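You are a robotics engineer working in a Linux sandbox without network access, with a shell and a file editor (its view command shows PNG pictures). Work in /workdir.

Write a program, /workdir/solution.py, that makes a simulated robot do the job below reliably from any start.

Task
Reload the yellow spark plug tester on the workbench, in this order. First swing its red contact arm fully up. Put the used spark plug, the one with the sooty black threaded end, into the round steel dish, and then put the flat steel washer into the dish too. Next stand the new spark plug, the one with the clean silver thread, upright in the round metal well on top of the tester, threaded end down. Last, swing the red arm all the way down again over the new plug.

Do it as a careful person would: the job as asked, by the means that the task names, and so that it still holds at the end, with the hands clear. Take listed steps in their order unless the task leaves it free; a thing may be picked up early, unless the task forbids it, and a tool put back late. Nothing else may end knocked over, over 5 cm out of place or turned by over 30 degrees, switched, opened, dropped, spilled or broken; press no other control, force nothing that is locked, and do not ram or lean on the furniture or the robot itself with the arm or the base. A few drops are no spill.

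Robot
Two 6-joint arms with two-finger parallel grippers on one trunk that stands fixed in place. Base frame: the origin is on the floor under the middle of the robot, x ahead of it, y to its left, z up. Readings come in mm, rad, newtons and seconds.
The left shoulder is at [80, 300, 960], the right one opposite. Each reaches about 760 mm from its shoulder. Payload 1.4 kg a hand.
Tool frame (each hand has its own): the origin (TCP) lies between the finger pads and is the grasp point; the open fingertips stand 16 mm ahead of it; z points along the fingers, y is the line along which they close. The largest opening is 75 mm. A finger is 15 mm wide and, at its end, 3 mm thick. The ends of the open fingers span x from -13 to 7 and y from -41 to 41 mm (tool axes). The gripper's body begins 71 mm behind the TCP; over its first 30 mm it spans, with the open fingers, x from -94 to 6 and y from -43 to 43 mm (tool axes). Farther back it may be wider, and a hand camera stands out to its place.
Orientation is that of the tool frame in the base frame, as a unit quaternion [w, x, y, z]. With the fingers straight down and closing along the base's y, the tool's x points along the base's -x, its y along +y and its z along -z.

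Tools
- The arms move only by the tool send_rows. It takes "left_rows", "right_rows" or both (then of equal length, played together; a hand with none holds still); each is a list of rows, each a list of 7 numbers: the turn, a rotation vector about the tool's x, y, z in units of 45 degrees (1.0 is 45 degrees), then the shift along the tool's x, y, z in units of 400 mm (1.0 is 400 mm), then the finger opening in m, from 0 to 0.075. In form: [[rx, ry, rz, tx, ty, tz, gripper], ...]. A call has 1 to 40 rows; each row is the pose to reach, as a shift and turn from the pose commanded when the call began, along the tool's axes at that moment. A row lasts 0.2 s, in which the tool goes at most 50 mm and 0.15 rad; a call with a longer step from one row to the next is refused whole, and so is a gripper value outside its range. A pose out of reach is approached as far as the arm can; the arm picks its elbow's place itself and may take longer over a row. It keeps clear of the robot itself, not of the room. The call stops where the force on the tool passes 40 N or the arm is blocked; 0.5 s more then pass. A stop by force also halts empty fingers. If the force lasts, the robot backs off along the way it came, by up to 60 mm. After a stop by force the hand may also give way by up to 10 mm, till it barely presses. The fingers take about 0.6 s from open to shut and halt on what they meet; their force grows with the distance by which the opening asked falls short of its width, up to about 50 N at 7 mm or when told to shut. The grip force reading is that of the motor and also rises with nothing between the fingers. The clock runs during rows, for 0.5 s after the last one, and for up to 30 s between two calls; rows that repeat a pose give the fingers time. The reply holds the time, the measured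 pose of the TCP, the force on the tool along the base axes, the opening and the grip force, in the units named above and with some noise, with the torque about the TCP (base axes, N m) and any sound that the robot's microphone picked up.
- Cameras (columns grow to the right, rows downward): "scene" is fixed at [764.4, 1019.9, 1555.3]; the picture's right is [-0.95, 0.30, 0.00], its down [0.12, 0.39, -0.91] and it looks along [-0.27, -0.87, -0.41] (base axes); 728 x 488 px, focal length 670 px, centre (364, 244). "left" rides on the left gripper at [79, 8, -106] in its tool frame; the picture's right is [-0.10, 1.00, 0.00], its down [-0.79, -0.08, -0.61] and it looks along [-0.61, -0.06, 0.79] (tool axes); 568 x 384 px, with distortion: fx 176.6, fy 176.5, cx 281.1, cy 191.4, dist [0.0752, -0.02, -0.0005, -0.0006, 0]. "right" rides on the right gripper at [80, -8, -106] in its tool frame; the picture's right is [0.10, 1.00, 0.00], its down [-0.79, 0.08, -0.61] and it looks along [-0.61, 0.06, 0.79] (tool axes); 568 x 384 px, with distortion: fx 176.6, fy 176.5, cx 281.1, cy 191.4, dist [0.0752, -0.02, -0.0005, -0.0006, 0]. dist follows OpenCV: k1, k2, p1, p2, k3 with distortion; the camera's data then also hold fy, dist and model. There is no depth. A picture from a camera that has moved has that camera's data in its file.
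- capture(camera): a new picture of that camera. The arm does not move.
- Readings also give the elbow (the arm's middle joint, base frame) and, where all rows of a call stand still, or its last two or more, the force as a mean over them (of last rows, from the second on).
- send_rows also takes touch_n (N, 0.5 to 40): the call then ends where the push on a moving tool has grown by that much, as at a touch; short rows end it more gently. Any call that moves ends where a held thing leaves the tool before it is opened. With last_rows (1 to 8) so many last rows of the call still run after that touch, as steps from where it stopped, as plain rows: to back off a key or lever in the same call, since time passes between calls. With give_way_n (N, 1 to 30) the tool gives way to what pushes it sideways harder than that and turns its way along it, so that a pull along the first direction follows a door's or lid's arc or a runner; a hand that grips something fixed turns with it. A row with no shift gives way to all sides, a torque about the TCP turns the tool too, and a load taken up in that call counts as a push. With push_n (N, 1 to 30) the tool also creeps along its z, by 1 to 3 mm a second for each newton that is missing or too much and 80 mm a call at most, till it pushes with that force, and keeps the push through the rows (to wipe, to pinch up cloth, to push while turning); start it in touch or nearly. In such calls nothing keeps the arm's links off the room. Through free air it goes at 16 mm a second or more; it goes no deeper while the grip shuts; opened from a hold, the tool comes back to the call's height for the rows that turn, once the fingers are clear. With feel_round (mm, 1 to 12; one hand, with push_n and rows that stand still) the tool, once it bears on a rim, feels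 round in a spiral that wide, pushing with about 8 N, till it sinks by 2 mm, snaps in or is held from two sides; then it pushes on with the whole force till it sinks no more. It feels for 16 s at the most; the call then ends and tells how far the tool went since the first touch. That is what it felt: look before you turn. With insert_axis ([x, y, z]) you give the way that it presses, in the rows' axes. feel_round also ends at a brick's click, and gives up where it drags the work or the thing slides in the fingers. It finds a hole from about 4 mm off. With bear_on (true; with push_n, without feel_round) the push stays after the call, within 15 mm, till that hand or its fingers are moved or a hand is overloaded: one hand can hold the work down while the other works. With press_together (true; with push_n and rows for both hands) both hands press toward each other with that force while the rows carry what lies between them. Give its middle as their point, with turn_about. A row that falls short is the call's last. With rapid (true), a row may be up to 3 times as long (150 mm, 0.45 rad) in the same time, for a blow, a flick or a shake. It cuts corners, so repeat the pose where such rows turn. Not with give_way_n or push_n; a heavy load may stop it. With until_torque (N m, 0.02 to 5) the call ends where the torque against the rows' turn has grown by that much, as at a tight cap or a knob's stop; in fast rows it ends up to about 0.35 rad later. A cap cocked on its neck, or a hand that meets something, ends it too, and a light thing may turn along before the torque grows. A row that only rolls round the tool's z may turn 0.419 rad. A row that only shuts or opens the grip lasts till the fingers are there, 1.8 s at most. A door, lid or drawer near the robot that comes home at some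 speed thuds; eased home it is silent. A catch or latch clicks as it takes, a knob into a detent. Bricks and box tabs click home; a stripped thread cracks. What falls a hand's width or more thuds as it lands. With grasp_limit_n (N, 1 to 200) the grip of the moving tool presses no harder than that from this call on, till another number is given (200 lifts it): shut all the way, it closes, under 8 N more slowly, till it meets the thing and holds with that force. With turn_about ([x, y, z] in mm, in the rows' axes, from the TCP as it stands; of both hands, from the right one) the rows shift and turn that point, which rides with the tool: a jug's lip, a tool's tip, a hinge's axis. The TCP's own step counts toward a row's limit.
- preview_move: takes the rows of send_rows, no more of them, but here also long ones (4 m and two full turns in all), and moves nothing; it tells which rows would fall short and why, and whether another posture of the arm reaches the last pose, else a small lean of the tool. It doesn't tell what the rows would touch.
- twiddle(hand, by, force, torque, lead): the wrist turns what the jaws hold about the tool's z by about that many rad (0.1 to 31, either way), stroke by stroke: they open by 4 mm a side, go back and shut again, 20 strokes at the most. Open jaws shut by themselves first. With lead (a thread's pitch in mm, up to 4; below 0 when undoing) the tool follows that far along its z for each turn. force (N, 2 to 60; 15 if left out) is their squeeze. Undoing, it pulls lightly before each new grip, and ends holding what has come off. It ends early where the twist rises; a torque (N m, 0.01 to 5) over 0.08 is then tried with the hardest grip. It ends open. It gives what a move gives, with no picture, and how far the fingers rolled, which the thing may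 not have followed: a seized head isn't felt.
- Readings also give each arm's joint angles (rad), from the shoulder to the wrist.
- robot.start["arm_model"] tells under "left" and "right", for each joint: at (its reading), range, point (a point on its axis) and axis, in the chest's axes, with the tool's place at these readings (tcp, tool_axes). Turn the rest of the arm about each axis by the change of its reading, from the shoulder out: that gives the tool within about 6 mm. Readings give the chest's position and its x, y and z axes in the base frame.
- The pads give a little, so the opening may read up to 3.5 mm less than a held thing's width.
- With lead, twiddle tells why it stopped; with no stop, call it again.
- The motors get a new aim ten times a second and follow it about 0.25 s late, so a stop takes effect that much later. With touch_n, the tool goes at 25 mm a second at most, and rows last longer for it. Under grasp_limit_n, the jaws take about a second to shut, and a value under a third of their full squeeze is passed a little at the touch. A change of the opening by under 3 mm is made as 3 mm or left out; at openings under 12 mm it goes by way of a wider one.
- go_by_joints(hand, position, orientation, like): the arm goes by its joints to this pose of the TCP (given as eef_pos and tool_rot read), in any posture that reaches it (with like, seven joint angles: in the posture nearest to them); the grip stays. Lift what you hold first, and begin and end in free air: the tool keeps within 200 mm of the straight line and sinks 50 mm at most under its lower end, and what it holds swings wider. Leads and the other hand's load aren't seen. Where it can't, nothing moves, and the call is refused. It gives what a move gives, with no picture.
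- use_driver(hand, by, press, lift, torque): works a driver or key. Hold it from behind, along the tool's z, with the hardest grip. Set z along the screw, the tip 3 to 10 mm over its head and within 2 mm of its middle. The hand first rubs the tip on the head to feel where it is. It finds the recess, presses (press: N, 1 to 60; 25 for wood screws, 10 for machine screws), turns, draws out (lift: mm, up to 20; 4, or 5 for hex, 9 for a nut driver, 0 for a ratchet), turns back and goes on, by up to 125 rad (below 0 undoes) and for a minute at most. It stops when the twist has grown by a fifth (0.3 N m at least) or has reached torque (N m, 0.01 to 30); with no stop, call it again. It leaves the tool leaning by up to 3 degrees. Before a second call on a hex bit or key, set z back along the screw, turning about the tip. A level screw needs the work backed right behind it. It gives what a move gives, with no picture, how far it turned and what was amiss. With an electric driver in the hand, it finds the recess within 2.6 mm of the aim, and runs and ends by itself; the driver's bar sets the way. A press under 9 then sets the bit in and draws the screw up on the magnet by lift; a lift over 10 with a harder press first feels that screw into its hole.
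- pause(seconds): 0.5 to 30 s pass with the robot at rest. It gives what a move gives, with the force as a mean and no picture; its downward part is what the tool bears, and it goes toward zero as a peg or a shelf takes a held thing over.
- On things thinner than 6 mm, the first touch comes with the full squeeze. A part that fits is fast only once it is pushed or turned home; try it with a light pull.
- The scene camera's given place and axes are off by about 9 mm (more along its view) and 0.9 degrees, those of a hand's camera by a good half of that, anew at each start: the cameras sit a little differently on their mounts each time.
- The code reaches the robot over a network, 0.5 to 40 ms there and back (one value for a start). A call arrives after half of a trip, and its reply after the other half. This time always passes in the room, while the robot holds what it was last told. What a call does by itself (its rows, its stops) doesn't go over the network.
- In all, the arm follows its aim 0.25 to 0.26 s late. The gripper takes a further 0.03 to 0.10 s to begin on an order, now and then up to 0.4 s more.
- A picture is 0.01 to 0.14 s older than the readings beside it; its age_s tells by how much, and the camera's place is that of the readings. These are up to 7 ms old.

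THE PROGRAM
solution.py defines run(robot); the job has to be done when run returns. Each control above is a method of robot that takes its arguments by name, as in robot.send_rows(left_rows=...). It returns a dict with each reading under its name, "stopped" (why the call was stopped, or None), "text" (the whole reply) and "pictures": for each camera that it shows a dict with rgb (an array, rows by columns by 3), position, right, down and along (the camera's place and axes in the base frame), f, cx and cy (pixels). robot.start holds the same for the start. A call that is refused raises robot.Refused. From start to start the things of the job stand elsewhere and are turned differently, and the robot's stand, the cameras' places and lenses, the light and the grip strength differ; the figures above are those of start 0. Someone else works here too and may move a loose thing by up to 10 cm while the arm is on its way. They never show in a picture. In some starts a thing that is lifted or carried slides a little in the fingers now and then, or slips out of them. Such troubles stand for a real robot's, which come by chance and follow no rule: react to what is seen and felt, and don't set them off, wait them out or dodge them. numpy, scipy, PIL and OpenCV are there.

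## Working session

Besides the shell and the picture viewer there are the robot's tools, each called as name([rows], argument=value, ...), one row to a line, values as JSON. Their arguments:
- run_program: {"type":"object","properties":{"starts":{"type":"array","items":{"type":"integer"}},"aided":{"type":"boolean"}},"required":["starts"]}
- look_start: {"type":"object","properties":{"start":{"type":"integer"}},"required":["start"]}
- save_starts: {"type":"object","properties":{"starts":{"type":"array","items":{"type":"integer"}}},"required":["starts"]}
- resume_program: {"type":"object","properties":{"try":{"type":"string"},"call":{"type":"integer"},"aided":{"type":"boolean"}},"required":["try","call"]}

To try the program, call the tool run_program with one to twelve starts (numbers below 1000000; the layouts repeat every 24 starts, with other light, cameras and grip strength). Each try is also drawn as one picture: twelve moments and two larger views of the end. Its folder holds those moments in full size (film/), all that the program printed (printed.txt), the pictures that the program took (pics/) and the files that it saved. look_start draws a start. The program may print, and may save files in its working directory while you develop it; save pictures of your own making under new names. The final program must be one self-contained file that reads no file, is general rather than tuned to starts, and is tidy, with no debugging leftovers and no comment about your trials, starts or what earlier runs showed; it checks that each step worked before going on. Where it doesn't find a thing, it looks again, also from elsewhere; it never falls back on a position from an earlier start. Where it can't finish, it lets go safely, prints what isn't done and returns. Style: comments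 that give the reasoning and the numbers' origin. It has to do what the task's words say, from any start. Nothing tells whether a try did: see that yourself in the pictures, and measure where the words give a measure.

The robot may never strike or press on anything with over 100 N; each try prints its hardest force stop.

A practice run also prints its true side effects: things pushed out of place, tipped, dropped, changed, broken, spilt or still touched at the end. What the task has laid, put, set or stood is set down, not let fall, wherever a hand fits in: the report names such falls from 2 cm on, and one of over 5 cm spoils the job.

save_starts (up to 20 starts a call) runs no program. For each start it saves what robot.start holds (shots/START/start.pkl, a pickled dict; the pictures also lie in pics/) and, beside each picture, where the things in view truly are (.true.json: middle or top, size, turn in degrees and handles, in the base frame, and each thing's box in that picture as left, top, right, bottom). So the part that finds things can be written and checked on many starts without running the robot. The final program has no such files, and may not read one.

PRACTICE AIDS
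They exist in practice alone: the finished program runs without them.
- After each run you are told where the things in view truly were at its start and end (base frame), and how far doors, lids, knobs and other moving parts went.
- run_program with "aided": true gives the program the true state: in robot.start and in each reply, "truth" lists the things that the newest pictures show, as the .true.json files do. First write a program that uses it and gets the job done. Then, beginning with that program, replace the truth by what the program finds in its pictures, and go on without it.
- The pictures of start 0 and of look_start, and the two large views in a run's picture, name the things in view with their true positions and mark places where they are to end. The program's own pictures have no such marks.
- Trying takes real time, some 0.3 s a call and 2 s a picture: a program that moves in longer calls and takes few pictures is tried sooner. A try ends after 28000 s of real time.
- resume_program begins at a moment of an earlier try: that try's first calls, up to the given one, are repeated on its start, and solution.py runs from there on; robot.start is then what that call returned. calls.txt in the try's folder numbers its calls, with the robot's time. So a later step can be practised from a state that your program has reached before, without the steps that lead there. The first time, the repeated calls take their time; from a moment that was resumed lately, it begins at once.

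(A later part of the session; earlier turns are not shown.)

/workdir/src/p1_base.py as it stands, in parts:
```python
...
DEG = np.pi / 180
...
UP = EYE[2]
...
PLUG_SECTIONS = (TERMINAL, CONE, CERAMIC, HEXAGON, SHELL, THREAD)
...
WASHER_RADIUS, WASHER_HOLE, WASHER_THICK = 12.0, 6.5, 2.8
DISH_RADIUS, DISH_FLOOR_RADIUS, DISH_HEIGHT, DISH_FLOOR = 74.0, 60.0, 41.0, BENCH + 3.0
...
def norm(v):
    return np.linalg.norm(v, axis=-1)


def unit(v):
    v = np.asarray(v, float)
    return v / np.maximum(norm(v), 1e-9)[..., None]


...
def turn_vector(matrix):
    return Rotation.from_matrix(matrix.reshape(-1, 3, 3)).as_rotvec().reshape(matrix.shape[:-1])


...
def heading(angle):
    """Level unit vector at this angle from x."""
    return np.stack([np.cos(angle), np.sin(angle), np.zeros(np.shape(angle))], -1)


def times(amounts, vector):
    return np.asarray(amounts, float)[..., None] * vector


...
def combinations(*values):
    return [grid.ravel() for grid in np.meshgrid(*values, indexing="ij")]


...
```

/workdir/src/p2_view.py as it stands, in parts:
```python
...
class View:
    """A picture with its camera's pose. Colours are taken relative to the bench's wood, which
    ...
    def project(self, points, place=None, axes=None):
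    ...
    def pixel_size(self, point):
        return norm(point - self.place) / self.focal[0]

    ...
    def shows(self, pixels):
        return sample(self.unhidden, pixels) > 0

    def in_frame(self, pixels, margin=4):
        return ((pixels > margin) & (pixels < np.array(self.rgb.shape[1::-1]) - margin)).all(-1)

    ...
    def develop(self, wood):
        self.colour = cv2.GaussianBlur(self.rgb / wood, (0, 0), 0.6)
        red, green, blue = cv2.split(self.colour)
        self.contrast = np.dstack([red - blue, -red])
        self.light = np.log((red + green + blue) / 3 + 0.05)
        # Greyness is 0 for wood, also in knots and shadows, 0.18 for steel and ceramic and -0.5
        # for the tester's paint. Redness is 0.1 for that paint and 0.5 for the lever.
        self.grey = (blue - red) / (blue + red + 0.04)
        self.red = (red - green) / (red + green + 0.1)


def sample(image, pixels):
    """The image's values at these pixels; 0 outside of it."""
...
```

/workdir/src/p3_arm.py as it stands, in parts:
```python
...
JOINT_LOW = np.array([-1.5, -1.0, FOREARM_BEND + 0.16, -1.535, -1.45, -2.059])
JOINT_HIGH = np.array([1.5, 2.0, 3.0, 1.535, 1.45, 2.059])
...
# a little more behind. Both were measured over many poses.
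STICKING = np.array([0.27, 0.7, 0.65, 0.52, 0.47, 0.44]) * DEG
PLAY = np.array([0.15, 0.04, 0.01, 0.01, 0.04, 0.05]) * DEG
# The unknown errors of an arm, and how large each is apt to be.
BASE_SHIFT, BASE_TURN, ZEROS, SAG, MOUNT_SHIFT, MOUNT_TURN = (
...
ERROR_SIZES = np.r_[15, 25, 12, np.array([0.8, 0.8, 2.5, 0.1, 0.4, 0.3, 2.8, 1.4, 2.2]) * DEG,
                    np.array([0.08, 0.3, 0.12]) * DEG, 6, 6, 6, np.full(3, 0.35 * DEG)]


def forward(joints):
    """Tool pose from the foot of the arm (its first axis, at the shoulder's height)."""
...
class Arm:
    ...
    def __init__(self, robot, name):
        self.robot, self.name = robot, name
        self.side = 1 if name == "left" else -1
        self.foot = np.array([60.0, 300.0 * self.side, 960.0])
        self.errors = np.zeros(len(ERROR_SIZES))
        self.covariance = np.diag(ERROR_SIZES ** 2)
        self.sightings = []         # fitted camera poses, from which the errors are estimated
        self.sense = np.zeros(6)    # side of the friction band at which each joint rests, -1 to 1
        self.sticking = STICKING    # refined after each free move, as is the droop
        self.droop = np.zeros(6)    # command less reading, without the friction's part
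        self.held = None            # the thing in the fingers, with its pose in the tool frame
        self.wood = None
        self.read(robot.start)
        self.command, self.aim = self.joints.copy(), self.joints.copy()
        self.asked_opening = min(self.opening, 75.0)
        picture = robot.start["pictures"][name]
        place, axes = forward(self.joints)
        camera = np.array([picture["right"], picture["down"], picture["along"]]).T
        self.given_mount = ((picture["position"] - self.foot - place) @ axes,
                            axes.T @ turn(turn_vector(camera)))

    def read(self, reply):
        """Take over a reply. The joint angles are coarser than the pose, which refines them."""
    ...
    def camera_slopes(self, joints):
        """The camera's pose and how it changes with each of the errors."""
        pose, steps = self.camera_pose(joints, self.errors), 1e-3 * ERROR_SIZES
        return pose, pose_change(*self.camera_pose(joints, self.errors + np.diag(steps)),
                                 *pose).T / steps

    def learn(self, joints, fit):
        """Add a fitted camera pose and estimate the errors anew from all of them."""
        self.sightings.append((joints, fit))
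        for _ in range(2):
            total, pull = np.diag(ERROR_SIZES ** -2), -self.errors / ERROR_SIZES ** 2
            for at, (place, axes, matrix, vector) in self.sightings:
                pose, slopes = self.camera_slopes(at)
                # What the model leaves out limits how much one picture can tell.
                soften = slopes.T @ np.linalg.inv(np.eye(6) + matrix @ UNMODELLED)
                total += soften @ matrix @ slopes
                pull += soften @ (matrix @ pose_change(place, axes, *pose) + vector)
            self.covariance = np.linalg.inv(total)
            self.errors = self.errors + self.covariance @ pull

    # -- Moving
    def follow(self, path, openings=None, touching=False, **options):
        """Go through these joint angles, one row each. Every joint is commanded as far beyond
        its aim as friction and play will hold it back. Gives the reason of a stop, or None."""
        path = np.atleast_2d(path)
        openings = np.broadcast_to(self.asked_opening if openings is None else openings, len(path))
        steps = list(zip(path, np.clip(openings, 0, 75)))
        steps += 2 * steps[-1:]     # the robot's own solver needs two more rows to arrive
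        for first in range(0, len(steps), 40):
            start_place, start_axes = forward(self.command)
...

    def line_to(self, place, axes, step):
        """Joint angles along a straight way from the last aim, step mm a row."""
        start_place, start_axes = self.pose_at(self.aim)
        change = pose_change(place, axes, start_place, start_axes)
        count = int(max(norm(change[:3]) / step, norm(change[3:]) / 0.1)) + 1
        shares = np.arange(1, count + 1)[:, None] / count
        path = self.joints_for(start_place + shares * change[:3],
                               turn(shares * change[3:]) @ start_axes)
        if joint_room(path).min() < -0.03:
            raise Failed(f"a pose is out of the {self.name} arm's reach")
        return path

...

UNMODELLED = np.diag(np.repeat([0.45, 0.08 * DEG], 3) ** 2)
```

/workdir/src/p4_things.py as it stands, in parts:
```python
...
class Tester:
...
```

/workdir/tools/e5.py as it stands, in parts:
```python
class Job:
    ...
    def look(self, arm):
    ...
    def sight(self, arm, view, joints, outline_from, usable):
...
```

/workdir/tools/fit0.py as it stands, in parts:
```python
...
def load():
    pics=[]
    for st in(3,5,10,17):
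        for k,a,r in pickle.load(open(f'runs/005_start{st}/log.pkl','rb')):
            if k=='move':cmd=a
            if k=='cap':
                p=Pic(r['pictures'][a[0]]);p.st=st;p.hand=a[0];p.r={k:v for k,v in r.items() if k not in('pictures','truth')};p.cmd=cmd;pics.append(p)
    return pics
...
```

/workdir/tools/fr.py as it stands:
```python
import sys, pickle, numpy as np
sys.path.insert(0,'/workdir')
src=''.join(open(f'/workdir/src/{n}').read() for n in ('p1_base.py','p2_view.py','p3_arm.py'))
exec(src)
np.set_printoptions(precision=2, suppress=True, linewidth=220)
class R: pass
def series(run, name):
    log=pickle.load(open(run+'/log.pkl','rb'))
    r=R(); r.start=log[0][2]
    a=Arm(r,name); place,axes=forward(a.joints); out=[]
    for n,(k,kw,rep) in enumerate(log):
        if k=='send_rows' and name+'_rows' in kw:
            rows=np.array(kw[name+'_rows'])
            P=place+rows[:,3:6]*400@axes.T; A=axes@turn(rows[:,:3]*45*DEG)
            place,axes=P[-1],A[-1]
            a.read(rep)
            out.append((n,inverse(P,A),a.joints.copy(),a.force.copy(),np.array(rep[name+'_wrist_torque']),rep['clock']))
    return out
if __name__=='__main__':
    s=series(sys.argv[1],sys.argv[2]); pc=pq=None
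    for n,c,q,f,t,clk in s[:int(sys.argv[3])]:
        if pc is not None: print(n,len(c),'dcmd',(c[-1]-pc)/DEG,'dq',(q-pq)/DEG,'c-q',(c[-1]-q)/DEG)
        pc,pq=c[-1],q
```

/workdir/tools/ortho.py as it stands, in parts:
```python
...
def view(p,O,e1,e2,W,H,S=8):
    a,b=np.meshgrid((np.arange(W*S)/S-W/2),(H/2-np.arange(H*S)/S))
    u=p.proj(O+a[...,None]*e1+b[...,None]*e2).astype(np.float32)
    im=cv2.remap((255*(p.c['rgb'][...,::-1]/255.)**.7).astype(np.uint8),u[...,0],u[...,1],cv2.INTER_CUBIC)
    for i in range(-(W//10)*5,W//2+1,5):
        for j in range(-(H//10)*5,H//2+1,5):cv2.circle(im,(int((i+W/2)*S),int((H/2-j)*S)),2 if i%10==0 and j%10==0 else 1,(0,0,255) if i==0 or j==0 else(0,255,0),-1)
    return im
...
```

run_program(starts=[7,3], aided=true)

```text
start 7: the program ran to its end; ended at 88 s after 58 calls; force stops 0; side effects: none; picture: runs/009_start7/film.png
truly, at the start (base frame, mm): tester contact arm middle [621.0, -15.0, 1035.0], turned to -4.0 degrees (shut 0.0, open 110.0); sooty spark plug middle [621.0, 40.0, 970.0], turned -180.0 degrees; parts dish middle [568.0, -285.0, 921.0], turned -106.0 degrees; washer middle [526.0, -108.0, 901.0], turned -147.0 degrees; new spark plug middle [646.0, 200.0, 910.0], turned 90.0 degrees; tester well top [621.0, -15.0, 959.0], turned 150.0 degrees; cleaner start key middle [684.0, 395.0, 944.0], slid to -0.0 (shut 0.0, open 2.0); bench grinder switch middle [735.0, -360.0, 928.0], turned to -7.0 degrees (shut -7.0, open 7.0); test key middle [648.0, 50.0, 960.0], slid to -0.0 (shut 0.0, open 2.0); spark plug tester middle [630.0, 20.0, 968.0], turned -120.0 degrees; ultrasonic cleaner middle [773.0, 450.0, 975.0], turned -90.0 degrees; sanding block middle [590.0, 670.0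, 915.0], turned -100.0 degrees; right workbench drawer middle [697.0, -29.0, 778.0], slid to 0.0 (shut 0.0, open 415.0); cleaner lid middle [769.0, 450.0, 1054.0], turned to -0.0 degrees (shut 0.0, open 105.0); bench grinder wheels middle [810.0, -360.0, 1025.0], turned to 0.0 degrees (shut 0.0, open 180.0)
truly, at the end (base frame, mm): tester contact arm middle [621.0, -15.0, 1035.0], turned to -4.0 degrees (shut 0.0, open 110.0); sooty spark plug middle [621.0, 40.0, 970.0], turned -180.0 degrees; parts dish middle [568.0, -285.0, 921.0], turned -106.0 degrees; washer middle [526.0, -108.0, 901.0], turned -147.0 degrees; new spark plug middle [646.0, 200.0, 910.0], turned 90.0 degrees; tester well top [621.0, -15.0, 959.0], turned 150.0 degrees; cleaner start key middle [684.0, 395.0, 944.0], slid to -0.0 (shut 0.0, open 2.0)
truly, parts that move: tester contact arm turns from 0 (shut) to 110 (open) degrees: -4 at the start, -4 to -4 on the way, -4 at the end; cleaner start key slides from 0 (shut) to 2 (open) mm: -0 at the start, -0 to -0 on the way, -0 at the end; bench grinder switch turns from -7 (shut) to 7 (open) degrees: -7 at the start, -7 to -7 on the way, -7 at the end; test key slides from 0 (shut) to 2 (open) mm: -0 at the start, -0 to -0 on the way, -0 at the end; right workbench drawer slides from 0 (shut) to 415 (open) mm: 0 at the start, 0 to 0 on the way, 0 at the end; cleaner lid turns from 0 (shut) to 105 (open) degrees: -0 at the start, -0 to -0 on the way, -0 at the end; bench grinder wheels turns from 0 (shut) to 180 (open) degrees: 0 at the start, 0 to 0 on the way, 0 at the end

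start 3: the program ran to its end; ended at 85 s after 58 calls; force stops 0; side effects: none; picture: runs/009_start3/film.png
truly, at the start (base frame, mm): tester contact arm middle [571.0, -15.0, 1035.0], turned to -4.0 degrees (shut 0.0, open 110.0); sooty spark plug middle [571.0, 40.0, 970.0], turned -180.0 degrees; parts dish middle [630.0, -223.0, 921.0], turned 17.0 degrees; washer middle [479.0, -187.0, 901.0], turned -176.0 degrees; new spark plug middle [596.0, 200.0, 910.0], turned 90.0 degrees; tester well top [571.0, -15.0, 959.0], turned 150.0 degrees; cleaner start key middle [634.0, 395.0, 944.0], slid to -0.0 (shut 0.0, open 2.0); test key middle [598.0, 50.0, 960.0], slid to -0.0 (shut 0.0, open 2.0); spark plug tester middle [580.0, 20.0, 968.0], turned -120.0 degrees; ultrasonic cleaner middle [723.0, 450.0, 975.0], turned -90.0 degrees; right workbench drawer middle [647.0, -29.0, 778.0], slid to 0.0 (shut 0.0, open 415.0); bench grinder wheels middle [760.0, -360.0, 1025.0], turned to 0.0 degrees (shut 0.0, open 180.0); cleaner lid middle [719.0, 450.0, 1054.0], turned to -0.0 degrees (shut 0.0, open 105.0); sanding block middle [540.0, 670.0, 915.0], turned -100.0 degrees
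truly, at the end (base frame, mm): tester contact arm middle [571.0, -15.0, 1035.0], turned to -4.0 degrees (shut 0.0, open 110.0); sooty spark plug middle [571.0, 40.0, 970.0], turned -180.0 degrees; parts dish middle [630.0, -223.0, 921.0], turned 17.0 degrees; washer middle [479.0, -187.0, 901.0], turned -176.0 degrees; new spark plug middle [596.0, 200.0, 910.0], turned 90.0 degrees; tester well top [571.0, -15.0, 959.0], turned 150.0 degrees; cleaner start key middle [634.0, 395.0, 944.0], slid to -0.0 (shut 0.0, open 2.0); bench grinder switch middle [685.0, -360.0, 928.0], turned to -7.0 degrees (shut -7.0, open 7.0); sanding block middle [540.0, 670.0, 915.0], turned -100.0 degrees; cleaner lid middle [719.0, 450.0, 1054.0], turned to -0.0 degrees (shut 0.0, open 105.0); test key middle [598.0, 50.0, 960.0], slid to -0.0 (shut 0.0, open 2.0); ultrasonic cleaner middle [723.0, 450.0, 975.0], turned -90.0 degrees; spark plug tester middle [580.0, 20.0, 968.0], turned -120.0 degrees
truly, parts that move: tester contact arm turns from 0 (shut) to 110 (open) degrees: -4 at the start, -4 to -4 on the way, -4 at the end; cleaner start key slides from 0 (shut) to 2 (open) mm: -0 at the start, -0 to -0 on the way, -0 at the end; test key slides from 0 (shut) to 2 (open) mm: -0 at the start, -0 to -0 on the way, -0 at the end; right workbench drawer slides from 0 (shut) to 415 (open) mm: 0 at the start, 0 to 0 on the way, 0 at the end; bench grinder wheels turns from 0 (shut) to 180 (open) degrees: 0 at the start, 0 to 0 on the way, 0 at the end; cleaner lid turns from 0 (shut) to 105 (open) degrees: -0 at the start, -0 to -0 on the way, -0 at the end; bench grinder switch turns from -7 (shut) to 7 (open) degrees: -7 at the start, -7 to -7 on the way, -7 at the end
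```

```bash
cd /workdir && cat runs/009_start*/dbg.txt | sed 's/  */ /g'
```

```text
[5] settle [-1.4 -2.5 -5.6] [-0.4 -1.3 -3.5] [ 0.4 2.3 -1.1] [1.6 2.9 2.5]
[10] down [ 0.7 -0.6 2. ] [-0.5 -1.6 -2.6] [0.4 0.8 0.6] [-0.1 -0.4 0. ] [-1. 0.1 -0.6]
[14] settle [-1.1 -0.4 0.2] [-0.6 0. 0.5] [ 0.2 -0. -0.3] [ 0.8 0.6 -2.8]
[19] down [-0.7 -0.9 1.4] [-0. -0. 1.1] [ 0.2 -0.7 -0.2] [ 0.1 0.8 -1. ] [-0.7 0.9 0.9]
[23] settle [ 1.3 0.9 -0.7] [-0.4 0.4 0.3] [ 0. 0.3 -6.5] [-0.1 -0.6 0.3]
[28] down [-1.7 -0.7 0.4] [-1. -0.3 -1. ] [-0. 0.9 5.3] [-0.7 -1.7 2. ] [-1.4 -0.6 -2.9]
[28] [ 1.9 2.5 0.2 -4.2 0.9 -0.6] [2.2 7.2 6.5 5. 1.7 2.2]
[34] settle [-0.1 2.2 -3.7] [-0. 1.9 -4.2] [-0.7 -2.6 2.4] [-1.1 -0.9 -1. ]
[39] down [ 0.2 0.5 -2.1] [ 0.7 -0. 0.2] [-1. 0.1 -1.8] [-0.1 0.4 2. ] [ 0. -0.5 0.2]
[43] settle [-0.2 -1.8 2. ] [ 1.2 -1.2 0.2] [-0.7 0.5 -0.2] [ 0.3 0.1 -4.5]
[48] down [ 0.4 -0.7 1.6] [ 0.7 -0.4 1.4] [-1.4 0.8 -0.9] [ 0.2 -0. -0.6] [1.6 0.4 3. ]
[52] settle [-1.1 -1.5 -3.4] [-0.8 -0.7 -2.2] [0.9 0.1 4.1] [0.8 1.6 2.9]
[57] down [0.6 2. 0.8] [ 0.2 -0.3 -0.3] [-0. -0.6 -4. ] [0.7 0.8 0.7] [-0.6 1.7 -0.1]
[57] [-0.4 -1.1 2.9 -3.7 -0.5 -0. ] [1.4 8.2 4.8 5. 1.4 2. ]
[58] cpu 0.18
[5] settle [-0.1 -0.6 -4.1] [ 0.7 0.3 -2.7] [-0.4 -0.8 2.7] [-0.1 0.8 -0.2]
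[10] down [ 0.6 1. -2.4] [ 0.6 -0. 0.4] [0.4 0.4 0. ] [-1.3 -0.1 -1.1] [0.4 0.6 0.4]
[14] settle [ 0.2 -0.2 2. ] [ 0.9 -0.2 1.8] [-0.1 -0.4 -1.1] [-0.5 -0.5 -1.3]
[19] down [-0.9 -0.5 0.3] [-0.7 0.2 0.3] [0.3 0.7 0.8] [ 0.1 -2.1 -0.9] [0.8 1.1 1.4]
[23] settle [ 1.7 1.3 -2.2] [ 0.7 1.1 -0.2] [-0.4 -0.7 1.6] [ 0. -0.5 1.8]
[28] down [ 0.7 1.1 -3.5] [-1.2 -0.1 2.1] [-1.8 -0.1 -1. ] [-0.7 -0.5 3. ] [ 0.5 -0.4 -0.1]
[28] [ 0. 0.8 -0.1 0.7 -0.5 0.3] [1.9 7.1 4.6 6.2 1.6 2.5]
[34] settle [-0.5 1.2 -2.5] [ 2.1 -1.6 1.6] [-1.4 -1.9 -5.1] [1.6 1.7 7.2]
[39] down [1. 0.9 1.6] [ 0.5 0.7 -2.7] [-0.5 0.9 -4.6] [-0.2 0. -0.6] [-0.2 0.2 4.3]
[43] settle [-0.7 -1. 1. ] [ 0. -0.5 0.3] [ 0. -0.5 0.2] [-0. 0.6 0.8]
[48] down [ 1.8 1.3 -3.2] [-0.5 0.4 -1.4] [-0. -0.9 -0.9] [-0.1 -0.3 -0.7] [0.5 0.4 2. ]
[52] settle [ 1.5 -0.8 -6. ] [ 0.2 -0.7 -0. ] [ 0.2 0.3 -0. ] [0.1 0.6 1.9]
[57] down [-0.6 -0.7 2.4] [-0.4 0.8 -0.8] [0.8 1.9 4.6] [-1.1 2.1 -1.1] [-0.4 -0.7 1. ]
[57] [ 0.3 -1.1 3.4 -4. -0.7 -0.7] [2.3 6.1 6.7 5.8 1.7 2.6]
[58] cpu 0.18
```

```bash
cd /workdir && cat > tools/fr3.py <<'EOF'
import sys; A=sys.argv; sys.argv=['x']
exec(open('/workdir/tools/fr.py').read().split("if __name__")[0])
np.set_printoptions(precision=0)
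s=series(A[1],A[2]); pc=pq=None
for n,c,q,f,t,clk in s:
    if pc is not None and int(A[3])<=n<=int(A[4]): print(n,len(c),'dcmd',np.round((c[-1]-pc)/DEG*10).astype(int),'dq',np.round((q-pq)/DEG*10).astype(int),'c-q',np.round((c[-1]-q)/DEG*10).astype(int), round(clk-pclk,1))
    pc,pq,pclk=c[-1],q,clk
EOF
python3 tools/fr3.py runs/009_start3 right 30 39;  python3 tools/fr3.py runs/009_start7 left 20 28
```

```text
31 14 dcmd [  90  -50  208 -758 -111  -52] dq [  88  -63  206 -756 -111  -49] c-q [ 0  4  6 -4 -3 -3] 3.3
32 3 dcmd [ -9 -16  -9   8   0   8] dq [-4  0 -2  3  0  5] c-q [ -5 -13  -2   2  -2   0] 1.2
33 3 dcmd [-1 -3 -1  1  9 -6] dq [-3 -8  0  0  6 -3] c-q [-3 -7 -3  2  1 -2] 1.1
34 3 dcmd [  8  18  -2   1 -10   6] dq [ 4  4  0  3 -4  1] c-q [ 1  7 -5  0 -5  2] 1.1
35 4 dcmd [  0   2  20 -20  -1   1] dq [  0   4  14 -21  -4   2] c-q [ 1  5  1  0 -2  1] 1.3
36 4 dcmd [  0   1   9 -10   8  -5] dq [  0   1   8 -10   2  -3] c-q [ 1  4  3  0  3 -2] 1.3
37 4 dcmd [  0   1  12 -13   1   5] dq [  0   0  14 -10   1   4] c-q [ 1  5  1 -3  3 -1] 1.3
38 4 dcmd [  0   2  10 -15   0  -5] dq [  0   1   7 -12   0  -3] c-q [ 0  6  5 -6  3 -3] 1.3
39 4 dcmd [ -7   3  14 -16   0   0] dq [ -4   3  13 -15   0  -1] c-q [-3  5  5 -7  3 -2] 1.3
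20 10 dcmd [  85 -109   83 -324   53 -229] dq [  87 -106   85 -329   55 -223] c-q [  1 -12   7  -3  -3  -4] 2.6
21 3 dcmd [-8 -2 -9  9 -1 -1] dq [-4 -3 -1  2 -2 -3] c-q [ -3 -12  -2   4  -2  -2] 1.1
22 3 dcmd [-1  0  0  1  5  7] dq [-2 -3  0  1  1  2] c-q [ -2 -10  -2   5   2   3] 1.2
23 3 dcmd [ 8 17  0  1  1  0] dq [ 4  0  2 -4  2  0] c-q [ 2  8 -5  9  1  3] 1.1
24 4 dcmd [  0 -17  25 -21  -5   0] dq [  1   2  16 -12  -3   0] c-q [  1 -12   3   0  -1   2] 1.4
25 4 dcmd [ -7  -4  14 -13   4   0] dq [-4 -5  8 -4  2  1] c-q [ -2 -11   9  -9   1   2] 1.3
26 4 dcmd [  0  -1  20 -20   0  -6] dq [  0  -4  26 -23   0  -2] c-q [-2 -7  3 -6  1 -2] 1.3
27 4 dcmd [  0   1  11 -14  -4   0] dq [  0   0   8 -12   0   0] c-q [-2 -6  5 -8 -2 -2] 1.4
28 4 dcmd [  0  17  16 -15  -1   6] dq [  0   3  17 -18  -1   1] c-q [-2  8  4 -5 -2  3] 1.3
```

```bash
cd /workdir && python3 - <<'EOF'
import pickle
p=pickle.load(open('view/poses.pkl','rb'))
print(type(p), len(p)); k=list(p)[0] if isinstance(p,dict) else 0; v=p[k]; print(k, type(v), len(v)); 
print(str(v)[:600])
log=pickle.load(open('runs/007_start7/log.pkl','rb'))
for e in log[-1][2]['truth']:
    if e['name'] in('new spark plug','washer','spark plug tester','tester contact arm'): print(e)
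EOF
sed -n 1,25p tools/reg2.py | cut -c1-160
```

```text
<class 'list'> 208
0 <class 'tuple'> 10
(3, 'left', {'stopped': None, 'text': 'taken', 'clock': 9.1, 'left_eef_pos': [409.7, 139.1, 995.5], 'left_tool_rot': [0.241, -0.355, 0.903, 0.022], 'left_force': [-1.0, 0.9, 1.0], 'left_wrist_torque': [-0.03, 0.04, -0.06], 'left_gripper_width': 0.0, 'left_gripper_force': 44.0, 'left_joint angles': [0.501, 0.22, 0.0, 1.531, 1.098, 1.969, 1.19], 'left_elbow': [127.9, 263.1, 1218.1], 'right_eef_pos': [300.4, -349.7, 1049.3], 'right_tool_rot': [0.171, 0.003, 0.985, -0.002], 'right_force': [1.6, -0.3, 2.8], 'right_wrist_torque': [-0.02, 0.04, -0.04], 'right_gripper_width': 75.1, 'right_gripper_forc
{'name': 'tester contact arm', 'centre': [622.0, -16.0, 1035.0], 'handles': [[595.0, -1.0, 1044.0]], 'moves': 'turns', 'axis': [0.5, 0.87, 0.0], 'pivot': [653.0, -34.0, 1034.0], 'now': -4.0, 'shut_open': [0.0, 110.0]}
{'name': 'washer', 'centre': [526.0, -108.0, 901.0], 'size': [24.0, 24.0, 3.0], 'yaw': -147.0, 'tilt': 0, 'foot_top_z': [900.0, 903.0]}
{'name': 'new spark plug', 'centre': [646.0, 200.0, 910.0], 'size': [24.0, 21.0, 67.0], 'yaw': 90.0, 'tilt': 90, 'foot_top_z': [900.0, 921.0]}
{'name': 'spark plug tester', 'centre': [630.0, 20.0, 968.0], 'size': [140.0, 110.0, 137.0], 'yaw': -120.0, 'tilt': 0, 'foot_top_z': [900.0, 1037.0]}
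import sys;sys.path.insert(0,'tools')
from reg import *
from scipy.optimize import minimize
for r,Dd in zip(rows,D):
    q,P,A,t,Rt,Rs=chain(r['hand'],Dd[2][r['hand']+'_joint angles']);p0=Dd[4];J=r['J'];f={}
    for i in range(6):
        f[f'off{i}']=J[:,i:i+1]*g;f[f'lag{i}']=J[:,i:i+1]*g*np.tanh(r['lag'][i]/.002)
        f[f'ecc{i}']=J[:,i:i+1]*g*[np.sin(q[i]),np.cos(q[i])]
        f[f'ecc2_{i}']=J[:,i:i+1]*g*[np.sin(2*q[i]),np.cos(2*q[i])]
        if 0<i<5:f[f'sag{i}']=J[:,i:i+1]*g*r['tau'][i]
    f['sgn4']=J[:,4:5]*g*np.tanh(r['tau'][4]/.1)
    for i in range(5):
        f[f'len{i}']=np.r_[Rs[i],np.zeros((3,3))]
        f[f'tilt{i}']=np.c_[np.cross(Rs[i].T,p0-P[i+1]),Rs[i].T].T*g
    f['mt']=r['M'][:,:3];f['mr']=r['M'][:,3:]*g
    f['bt']=np.eye(6)[:,:3];f['br']=np.c_[np.cross(np.eye(3),p0-P[0]),np.eye(3)].T*g
    r['f']=f
names=list(rows[0]['f'])+[f'wn{i}' for i in range(6)]+['meas']
sets=[]
from scipy.linalg import block_diag,cho_factor,cho_solve
for st in(3,5,10,17):
    for hand in('left','right'):
        Rw=[r for r in rows if r['st']==st and r['hand']==hand]
        Ks=[(X:=np.vstack([r['f'][n] for r in Rw]))@X.T for n in rows[0]['f']]
        Ks+=[block_diag(*[np.outer(r['J'][:,i],r['J'][:,i])*g*g for r in Rw]) for i in range(6)]
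```

```bash
cd /workdir && python3 - <<'EOF'
s=open('src/p3_arm.py').read()
a=s.index('    def follow(self'); b=s.index('    def line_to(self')
s=s[:a]+'''    def steer(self, aim):
        """Work out the command for one row: every joint is sent as far beyond its aim as
        friction and play will hold it back. A joint jumps when it reverses, so it stays put
        rather than go back by a little, and the wrist makes up for the three large ones."""
        def moving(wanted):
            ahead = wanted - self.reached
            return np.abs(ahead) > np.where(ahead * self.sense < 0, SLACK, 0.04 * DEG)

        wanted = np.r_[np.where(moving(aim), aim, self.reached)[:3], aim[3:]]
        places = forward(np.r_[[aim, wanted], wanted + DEG * np.eye(6)[3:5]])[0]
        wanted[3:5] += DEG * (places[0] - places[1]) @ np.linalg.pinv(places[2:] - places[1])
        moves = moving(wanted)
        self.sense = np.where(moves, np.sign(wanted - self.reached), self.sense)
        self.aim, self.reached = aim, np.where(moves, wanted, self.reached)
        beyond = wanted + self.droop + (self.sticking + PLAY) * self.sense
        self.command = np.clip(np.where(moves, beyond, self.command),
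                               JOINT_LOW - [0, 0, 0.08, 0, 0, 0], JOINT_HIGH)

    def follow(self, path, openings=None, touching=False, **options):
        """Go through these joint angles, one row each. Gives the reason of a stop, or None."""
        path = np.atleast_2d(path)
        openings = np.broadcast_to(self.asked_opening if openings is None else openings, len(path))
        steps = list(zip(path, np.clip(openings, 0, 75)))
        steps += 2 * steps[-1:]     # the robot's own solver needs two more rows to arrive
        for first in range(0, len(steps), 40):
            start_place, start_axes = forward(self.command)
            rows = []
            for aim, self.asked_opening in steps[first:first + 40]:
                self.steer(aim)
                place, axes = forward(self.command)
                rows.append(np.r_[turn_vector(start_axes.T @ axes) / (45 * DEG),
                                  (place - start_place) @ start_axes / 400,
                                  self.asked_opening / 1000].tolist())
            reply = self.robot.send_rows(**{self.name + "_rows": rows}, **options)
            self.read(reply)
            if reply["stopped"]:
                self.command = self.aim = self.reached = self.joints
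                return reply["stopped"]
            if not touching:        # in touch, what is left of the aim is the push and stays
                miss, self.reached = self.reached - self.links, self.links
                self.droop = np.clip(self.droop + 0.3 * miss, -STICKING, STICKING)
                self.sticking = np.clip(self.sticking + 0.2 * miss * self.sense,
                                        0.3 * STICKING, 1.7 * STICKING)
        return None

'''+s[b:]
s=s.replace("self.command, self.aim = self.joints.copy(), self.joints.copy()","self.command = self.aim = self.reached = self.joints")
s=s.replace("STICKING = np.array([0.27, 0.7, 0.65, 0.52, 0.47, 0.44]) * DEG","STICKING = np.array([0.22, 0.7, 0.55, 0.5, 0.28, 0.3]) * DEG")
s=s.replace("# The unknown errors of an arm","SLACK = np.array([0.25, 0.4, 0.35, 0.2, 0.15, 0.4]) * DEG    # not worth reversing a joint for\n# The unknown errors of an arm")
s=s.replace('''

UNMODELLED = np.diag(np.repeat([0.45, 0.08 * DEG], 3) ** 2)
''','')
s=s.replace('''np.full(3, 0.35 * DEG)]
''','''np.full(3, 0.35 * DEG)]
UNMODELLED = np.diag(np.repeat([0.45, 0.08 * DEG], 3) ** 2)     # what they leave of a camera pose
''')
s=s.replace('''            for at, (place, axes, matrix, vector) in self.sightings:
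                pose, slopes = self.camera_slopes(at)
                # What the model leaves out limits how much one picture can tell.
                soften = slopes.T @ np.linalg.inv(np.eye(6) + matrix @ UNMODELLED)
''','''            for age, (at, (place, axes, matrix, vector)) in enumerate(self.sightings[::-1]):
                pose, slopes = self.camera_slopes(at)
                # What the model leaves out limits what one picture can tell. The newest counts
                # most, so that the model is best where the hand is at work.
                doubt = UNMODELLED * (1 if at is None else 0.3 + np.sqrt(age))
                soften = slopes.T @ np.linalg.inv(np.eye(6) + matrix @ doubt)
''')
open('src/p3_arm.py','w').write(s)

s=open('src/p2_view.py').read()
s=s.replace('''        self.red = (red - green) / (red + green + 0.1)
''','''        self.red = (red - green) / (red + green + 0.1)
        self.neutral = np.clip(self.grey / 0.11 - 0.2, 0, 1)
''')
open('src/p2_view.py','w').write(s)
EOF
cat > src/p5_loose.py <<'EOF'
def climb(score, start, steps, rounds=7):
    """Pattern search for the highest score; gives the best numbers and their score."""
    offsets = np.array(combinations(*[(0, -1, 1)] * len(start))).T * steps
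    for i in range(rounds):
        trials = start + offsets * 0.68 ** i
        scores = score(trials)
        start = trials[scores.argmax()]
    return start, scores.max()


def summits(grid, scores, count):
    """The grid's points at the highest local maxima of the scores."""
    scores = scores.astype(np.float32)
    tops = (scores >= cv2.dilate(scores, np.ones((5, 5)))) & (scores > 0.15)
    return grid[tops][np.argsort(-scores[tops])[:count]]


def mean_of(values, weights, unseen=0.0):
    """Weighted mean that tends to `unseen` where there is hardly any weight."""
    return ((values * weights).sum(-1) + 2 * unseen) / (weights.sum(-1) + 2)


def plug_cover(eye, rays, middles, axes):
    """Draw plugs: how far (mm) each ray passes inside each section's silhouette, and how much
    of its pixel that section takes, both shaped (section, plug, ray)."""
    cosine = np.clip(axes @ rays.T, -0.995, 0.995)
    sine = np.sqrt(1 - cosine ** 2)
    off = eye - middles
    aside = np.abs(np.cross(axes, off) @ rays.T) / sine
    station = ((off * axes).sum(1)[:, None] - cosine * (off @ rays.T)) / sine ** 2
    depths = []
    for start, end, radius in PLUG_SECTIONS:
        cap = np.sqrt(np.maximum(radius ** 2 - aside ** 2, 0)) * np.abs(cosine)
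        depths.append(np.minimum(radius - aside,
                                 np.minimum(station - start, end - station) * sine + cap))
    depths = np.array(depths)
    cover = np.clip(0.5 + depths / 1.5, 0, 0.999)
    # The sections nearer to the eye hide the others.
    through = np.where(cosine > 0, np.cumprod(1 - cover, 0), np.cumprod(1 - cover[::-1], 0)[::-1])
    return depths, cover * through / (1 - cover)


class Patch:
    """The part of a picture round a point, in which drawn plugs are compared with it."""

    def __init__(self, view, middle, radius):
        ahead = unit(middle - view.place)
        side = unit(np.cross(ahead, view.axes[:, 1]))
        a, b = combinations(*[np.arange(-radius, radius, 1.5)] * 2)
        points = (middle + times(a, side) + times(b, np.cross(ahead, side)))[np.hypot(a, b) < radius]
        pixels = view.project(points)
        self.eye, self.rays, self.shown = view.place, unit(points - view.place), view.shows(pixels)
        self.neutral, self.light = sample(view.neutral, pixels), sample(view.light, pixels)
        self.white = sample(view.white, pixels)

    def match(self, middles, axes):
        """0 to 2: neutral colour within the silhouette only, and white on the ceramic only."""
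        depths, cover = plug_cover(self.eye, self.rays, middles, axes)
        cover = cover * self.shown
        near = np.clip(3 + depths.max(0) / 1.5, 0, 1) * self.shown
        whole, ceramic = cover.sum(0), cover[1] + cover[2]
        return (mean_of(self.neutral, whole) - mean_of(self.neutral, near - whole, 1)
                + mean_of(self.white, ceramic) - mean_of(self.white, near - ceramic, 1))

    def details(self, middle, axis):
        """The share of a plug that is in sight and how light its thread is."""
        cover = plug_cover(self.eye, self.rays, middle[None], axis[None])[1][:, 0]
        return mean_of(self.shown, cover.sum(0)), mean_of(self.light, cover[-1] ** 4 * self.shown)


def lying_plugs(view, grid, allowed):
    """Plugs whose axis lies at the grid's height: (score, middle, axis, thread's light) each."""
    pixels = view.project(grid)
    white = sample(view.white, pixels) * view.shows(pixels)
    spots = cv2.GaussianBlur(white, (0, 0), 2) - cv2.GaussianBlur(white, (0, 0), 8)
    found = []
    for ceramic in summits(grid, spots * allowed, 6):
        patch = Patch(view, ceramic, 50)

        def pose(trials):   # turning about the ceramic's middle
            axes = heading(trials[..., 2])
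            return ceramic + trials * [1, 1, 0] + 9 * axes, axes

        trials = times(np.arange(0, 360, 15) * DEG, UP)
        scores = patch.match(*pose(trials))
        # The metal may be as light as the ceramic, so the plug is also tried end for end.
        first = trials[scores.argmax()]
        best, score = max((climb(lambda t: patch.match(*pose(t)), start, [3, 3, 0.12])
                           for start in (first, first + 18 * heading(first[2]) + np.pi * UP)),
                          key=lambda result: result[1])
        share, thread = patch.details(*pose(best))
        found.append((score, *pose(best), thread, share))
    return sorted(found, key=lambda plug: -plug[0])


def ring_contrast(view, middles, radius_on, radius_off):
    """Fall of neutral colour from one level circle to another, at 24 bearings, and which of
    them are in sight."""
    spokes = heading(np.arange(24) * 15 * DEG)
    on, off = (view.project(middles[..., None, :] + r * spokes) for r in (radius_on, radius_off))
    return sample(view.neutral, on) - sample(view.neutral, off), view.shows(on) & view.shows(off)


def washer_match(view, middles):
    outer, shown = ring_contrast(view, middles, WASHER_RADIUS - 2, WASHER_RADIUS + 3)
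    inner = ring_contrast(view, middles, WASHER_HOLE + 2, WASHER_HOLE - 3)[0]
    return (np.minimum(outer, 1.5 * inner) * shown).mean(-1)


def dish_match(view, middles, band=3):
    fall, shown = ring_contrast(view, middles, DISH_RADIUS - band, DISH_RADIUS + band)
    return (fall * shown).sum(-1) / np.maximum(shown.sum(-1), 16)


def find_round(view, match, grid, allowed, step):
    """The best place for a round thing at the grid's height, and its score."""
    scores = np.zeros(grid.shape[:2])
    allowed = allowed & view.in_frame(view.project(grid))
    scores[allowed] = match(view, grid[allowed])
    found = [climb(lambda t: match(view, t), start, [step / 2, step / 2, 0])
             for start in summits(grid, scores, 3)]
    return max(found, key=lambda result: result[1], default=(None, 0.0))


EOF
cat > tools/mkviews.py <<'EOF'
import sys,pickle,json,glob
src=''.join(open(f).read() for f in sorted(glob.glob('/workdir/src/p[1-5]*.py')))+open('/workdir/tools/e5.py').read()
exec(src)
def dbg(*a): pass
D=pickle.load(open('view/poses.pkl','rb'))
out=[]
for st in (3,5,10,17):
    class R: pass
    r=R(); r.start=pickle.load(open(f'shots/{st}/start.pkl','rb')); job=Job(r)
    tr={}
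    for f in glob.glob(f'shots/{st}/pics/*.true.json'):
        j=json.load(open(f))
        for e in (j['things'] if isinstance(j,dict) else j): tr[e['name']]=e
    job.tester=Tester(np.r_[tr['spark plug tester']['centre'][:2],900.],-120*DEG)
    for d in sorted([d for d in D if d[0]==st],key=lambda d:-d[2][d[1]+'_gripper_width']//30):
        a=job.left if d[1]=='left' else job.right; a.read(d[2]); r.capture=lambda camera: {'pictures':{camera:d[3]}}
        v=job.look(a); out.append(dict(start=st,hand=d[1],pic=d[3],place=v.place,axes=v.axes,unhidden=v.unhidden,wood=a.wood,tester=(job.tester.place,-120*DEG),truth=tr))
    print(st,[len(a.sightings) for a in job.arms],list(tr)[:12])
pickle.dump(out,open('view/views5.pkl','wb'))
EOF
python3 tools/mkviews.py
```

```text
Traceback (most recent call last):
  File "/workdir/tools/mkviews.py", line 17, in <module>
    v=job.look(a); out.append(dict(start=st,hand=d[1],pic=d[3],place=v.place,axes=v.axes,unhidden=v.unhidden,wood=a.wood,tester=(job.tester.place,-120*DEG),truth=tr))
  File "<string>", line 773, in look
  File "<string>", line 125, in __init__
TypeError: tuple indices must be integers or slices, not str
```

```bash
cd /workdir && python3 - <<'EOF'
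import pickle
p=pickle.load(open('view/poses.pkl','rb'))
print([type(x).__name__ for x in p[0]], [k for k in p[0][2]][-4:], str(p[0][3])[:100], p[0][8:])
EOF
cat tools/explib.py | head -22 | cut -c1-170
```

```text
['int', 'str', 'dict', 'tuple', 'ndarray', 'ndarray', 'ndarray', 'ndarray', 'ndarray', 'float64'] ["left joints allow a turn about the tool's z of", 'chest position', 'chest axes', 'taken'] ('left', array([411., 140., 994.]), array([[-0.63152417, -0.65524912,  0.41451879],
       [-0.62891 (array([[ 4.93880532e+01,  3.75116962e+01,  5.78837047e+01,
        -7.65962018e+02, -1.89057008e+04,  1.30099448e+04],
       [ 3.75116962e+01,  2.33782667e+02, -2.34851350e+01,
         1.83931334e+04,  4.24637520e+03,  6.46874349e+04],
       [ 5.78837047e+01, -2.34851350e+01,  1.17863933e+02,
        -6.30697264e+03, -3.62002125e+04, -3.48016574e+03],
       [-7.65962018e+02,  1.83931334e+04, -6.30697264e+03,
         2.30945675e+06,  1.65230043e+06,  4.71315215e+06],
       [-1.89057008e+04,  4.24637520e+03, -3.62002125e+04,
         1.65230043e+06,  1.12944661e+07,  2.33482374e+05],
       [ 1.30099448e+04,  6.46874349e+04, -3.48016574e+03,
         4.71315215e+06,  2.33482374e+05,  1.84445856e+07]]), np.float64(0.605201874921126))
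import numpy as np, pickle, cv2
from scipy.spatial.transform import Rotation as Rot
np.set_printoptions(precision=2,suppress=True,linewidth=200)
d=np.radians
def rot(v): return Rot.from_rotvec(v).as_matrix()
def rvec(R): return Rot.from_matrix(R).as_rotvec()
def quat2R(q): return Rot.from_quat([q[1],q[2],q[3],q[0]]).as_matrix()
def tool(az,tilt,roll=0):
    return rot([0,0,d(az)])@rot([0,np.pi-d(tilt),0])@rot([0,0,d(roll)])
class X:
    def __init__(s,robot):
        s.r=robot;s.last=robot.start;s.log=[('start',None,robot.start)]
        s.cmd={h:s.pose(h) for h in('left','right')};s.g={h:min(.075,robot.start[h+'_gripper_width']/1000) for h in('left','right')}
    def pose(s,h): return np.array(s.last[h+'_eef_pos']),quat2R(s.last[h+'_tool_rot'])
    def move(s,h,p=None,R=None,g=None,step=35,ang=.12,hold=0,quiet=False,**kw):
        p0,R0=s.cmd[h];p=p0 if p is None else np.array(p,float);R=R0 if R is None else R
        if g is not None:s.g[h]=g/1000
        dp=R0.T@(p-p0);dr=rvec(R0.T@R)
        n=int(max(1,np.ceil(np.linalg.norm(dp)/step),np.ceil(np.linalg.norm(dr)/ang)))
        rows=[[*(dr*k/n/(np.pi/4)),*(dp*k/n/400),s.g[h]] for k in list(range(1,n+1))+[n]*hold]
        rows=[[float(v) for v in r] for r in rows]
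        s.last=s.r.send_rows(**{h+'_rows':rows},**kw);s.cmd[h]=(p,R)
```

```bash
cd /workdir && sed -n 24,33p tools/explib.py | cut -c1-170; python3 - <<'EOF'
import pickle
l=pickle.load(open('/workdir/runs/005_start3/log.pkl','rb'))
for e in l[3:7]: print(e[0], type(e[1]).__name__, 'pictures' in e[2], list(e[2].get('pictures',{})), len(e))
EOF
```

```text
        q,Q=s.pose(h)
        if not quiet: print(f"t{s.last['clock']:.1f}",h,'cmd',p,'err',q-p,np.degrees(rvec(Q@R.T)),'F',s.last[h+'_force'],'w',s.last[h+'_gripper_width'],s.last[h+'_gripper
        return s.last
    def cap(s,c,tag=None):
        r=s.r.capture(camera=c)
        e={k:v for k,v in r.items() if k!='pictures'};e['pictures']={c:dict(r['pictures'][c])}
        s.log.append(('cap',(c,tag),{**{k:v for k,v in s.last.items() if k!='pictures'},**e}));return r
    def save(s):
        st=s.log[0][2];s.log[0]=('start',None,{k:(v if k!='pictures' else {c:dict(p) for c,p in v.items()}) for k,v in st.items()})
        pickle.dump(s.log,open('log.pkl','wb'))
move tuple False [] 3
move tuple False [] 3
move tuple False [] 3
move tuple False [] 3
```

```bash
cd /workdir && sed -i "s/{camera:d\[3\]}/d[2]['pictures']/; s/pic=d\[3\]/pic=d[2]['pictures'][d[1]]/" tools/mkviews.py && python3 tools/mkviews.py | cut -c1-30
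cat > tools/vlib.py <<'EOF'
import sys,pickle,json,glob,time
exec(''.join(open(f).read() for f in sorted(glob.glob('/workdir/src/p[1-9]*.py'))))
np.set_printoptions(precision=1, suppress=True, linewidth=200)
def dbg(*a): pass
def mk(d):
    v=View(d['pic'],d['place'],d['axes']); v.unhidden=d['unhidden'].copy(); v.develop(d['wood']); return v
def crop(v,p,half=45,out=130,layers=('rgb','neutral','light'),draw=None):
    c=v.project(np.array(p,float)); h=half/v.pixel_size(np.array(p,float))*1.15
    xs=np.linspace(-h,h,out); px=np.stack(np.meshgrid(c[0]+xs,c[1]+xs),-1); r=[]
    for l in layers:
        im=sample(getattr(v,l),px)
        if l=='light': im=(im+2)/2.6
        if l!='rgb': im=np.dstack([im*255]*3); im[...,0]=np.where(v.shows(px),im[...,0],120)
        im=np.clip(im,0,255).astype(np.uint8)[...,::-1].copy()
        if draw is not None and l==layers[0]:
            for q in (v.project(draw)-c+h)/(2*h)*(out-1): cv2.circle(im,(int(round(q[0])),int(round(q[1]))),0,(0,255,0),-1)
        r.append(im)
    return np.hstack(r)
def sheet(ims,cols,fn='view/a.png'):
    while len(ims)%cols: ims.append(ims[0]*0)
    cv2.imwrite(fn,np.vstack([np.hstack(ims[i:i+cols]) for i in range(0,len(ims),cols)]))
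EOF
cat > /tmp/t.py <<'EOF'
exec(open('/workdir/tools/vlib.py').read())
V=pickle.load(open('view/views5.pkl','rb')); rng=np.random.default_rng(0); ims=[]
for name in ('sooty spark plug','new spark plug'):
    c=[]
    for d in V:
        p=np.array(d['truth'][name]['centre']); v=View(d['pic'],d['place'],d['axes']); v.unhidden=d['unhidden']
        if v.shows(v.project(p+[[0,0,0],[25,25,0],[-25,-25,0]])).all() and norm(p-v.place)<330: c.append(d)
    for i in rng.permutation(len(c))[:9]: ims.append(crop(mk(c[i]),c[i]['truth'][name]['centre']))
sheet(ims,3)
EOF
python3 /tmp/t.py
```

```text
Traceback (most recent call last):
  File "/workdir/tools/mkviews.py", line 17, in <module>
    v=job.look(a); out.append(dict(start=st,hand=d[1],pic=d[2]['pictures'][d[1]],place=v.place,axes=v.axes,unhidden=v.unhidden,wood=a.wood,tester=(job.tester.place,-120*DEG),truth=tr))
  File "<string>", line 772, in look
  File "/workdir/tools/mkviews.py", line 16, in <lambda>
    a=job.left if d[1]=='left' else job.right; a.read(d[2]); r.capture=lambda camera: {'pictures':d[2]['pictures']}
                                                                                                  ~~~~^^^^^^^^^^^^
KeyError: 'pictures'
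Traceback (most recent call last):
  File "/tmp/t.py", line 2, in <module>
    V=pickle.load(open('view/views5.pkl','rb')); rng=np.random.default_rng(0); ims=[]
                  ~~~~^^^^^^^^^^^^^^^^^^^^^^^^
FileNotFoundError: [Errno 2] No such file or directory: 'view/views5.pkl'
```

View /workdir/view/a.png

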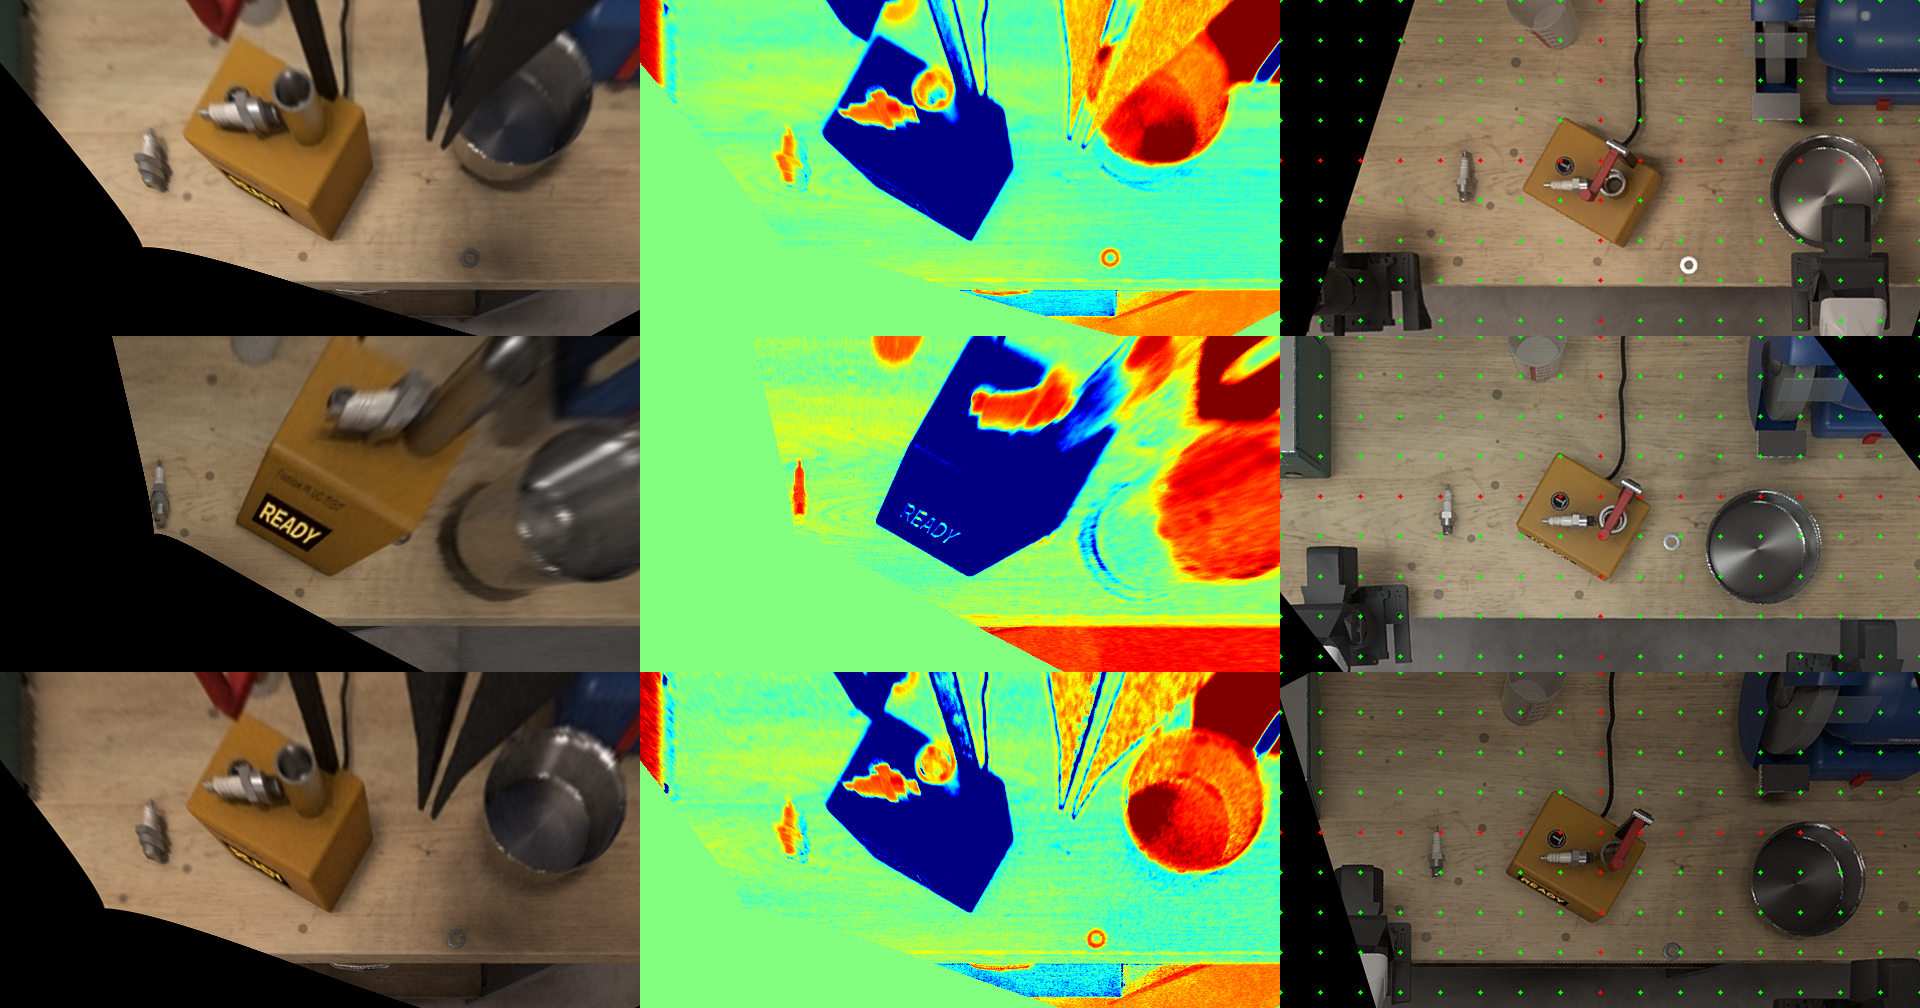

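```bash
cd /workdir && python3 - <<'EOF'
s=open('tools/mkviews.py').read()
s=s.replace("[d for d in D if d[0]==st]","[(st,e[1][0],e[2]) for e in pickle.load(open(f'runs/005_start{st}/log.pkl','rb')) if e[0]=='cap' and e[1][0]!='scene']")
open('tools/mkviews.py','w').write(s)
EOF
rm view/a.png; python3 tools/mkviews.py | cut -c1-30 && python3 /tmp/t.py
```

```text
3 [30, 30] ['tester contact ar
5 [30, 30] ['tester contact ar
10 [30, 30] ['tester contact a
17 [30, 30] ['tester contact a
```

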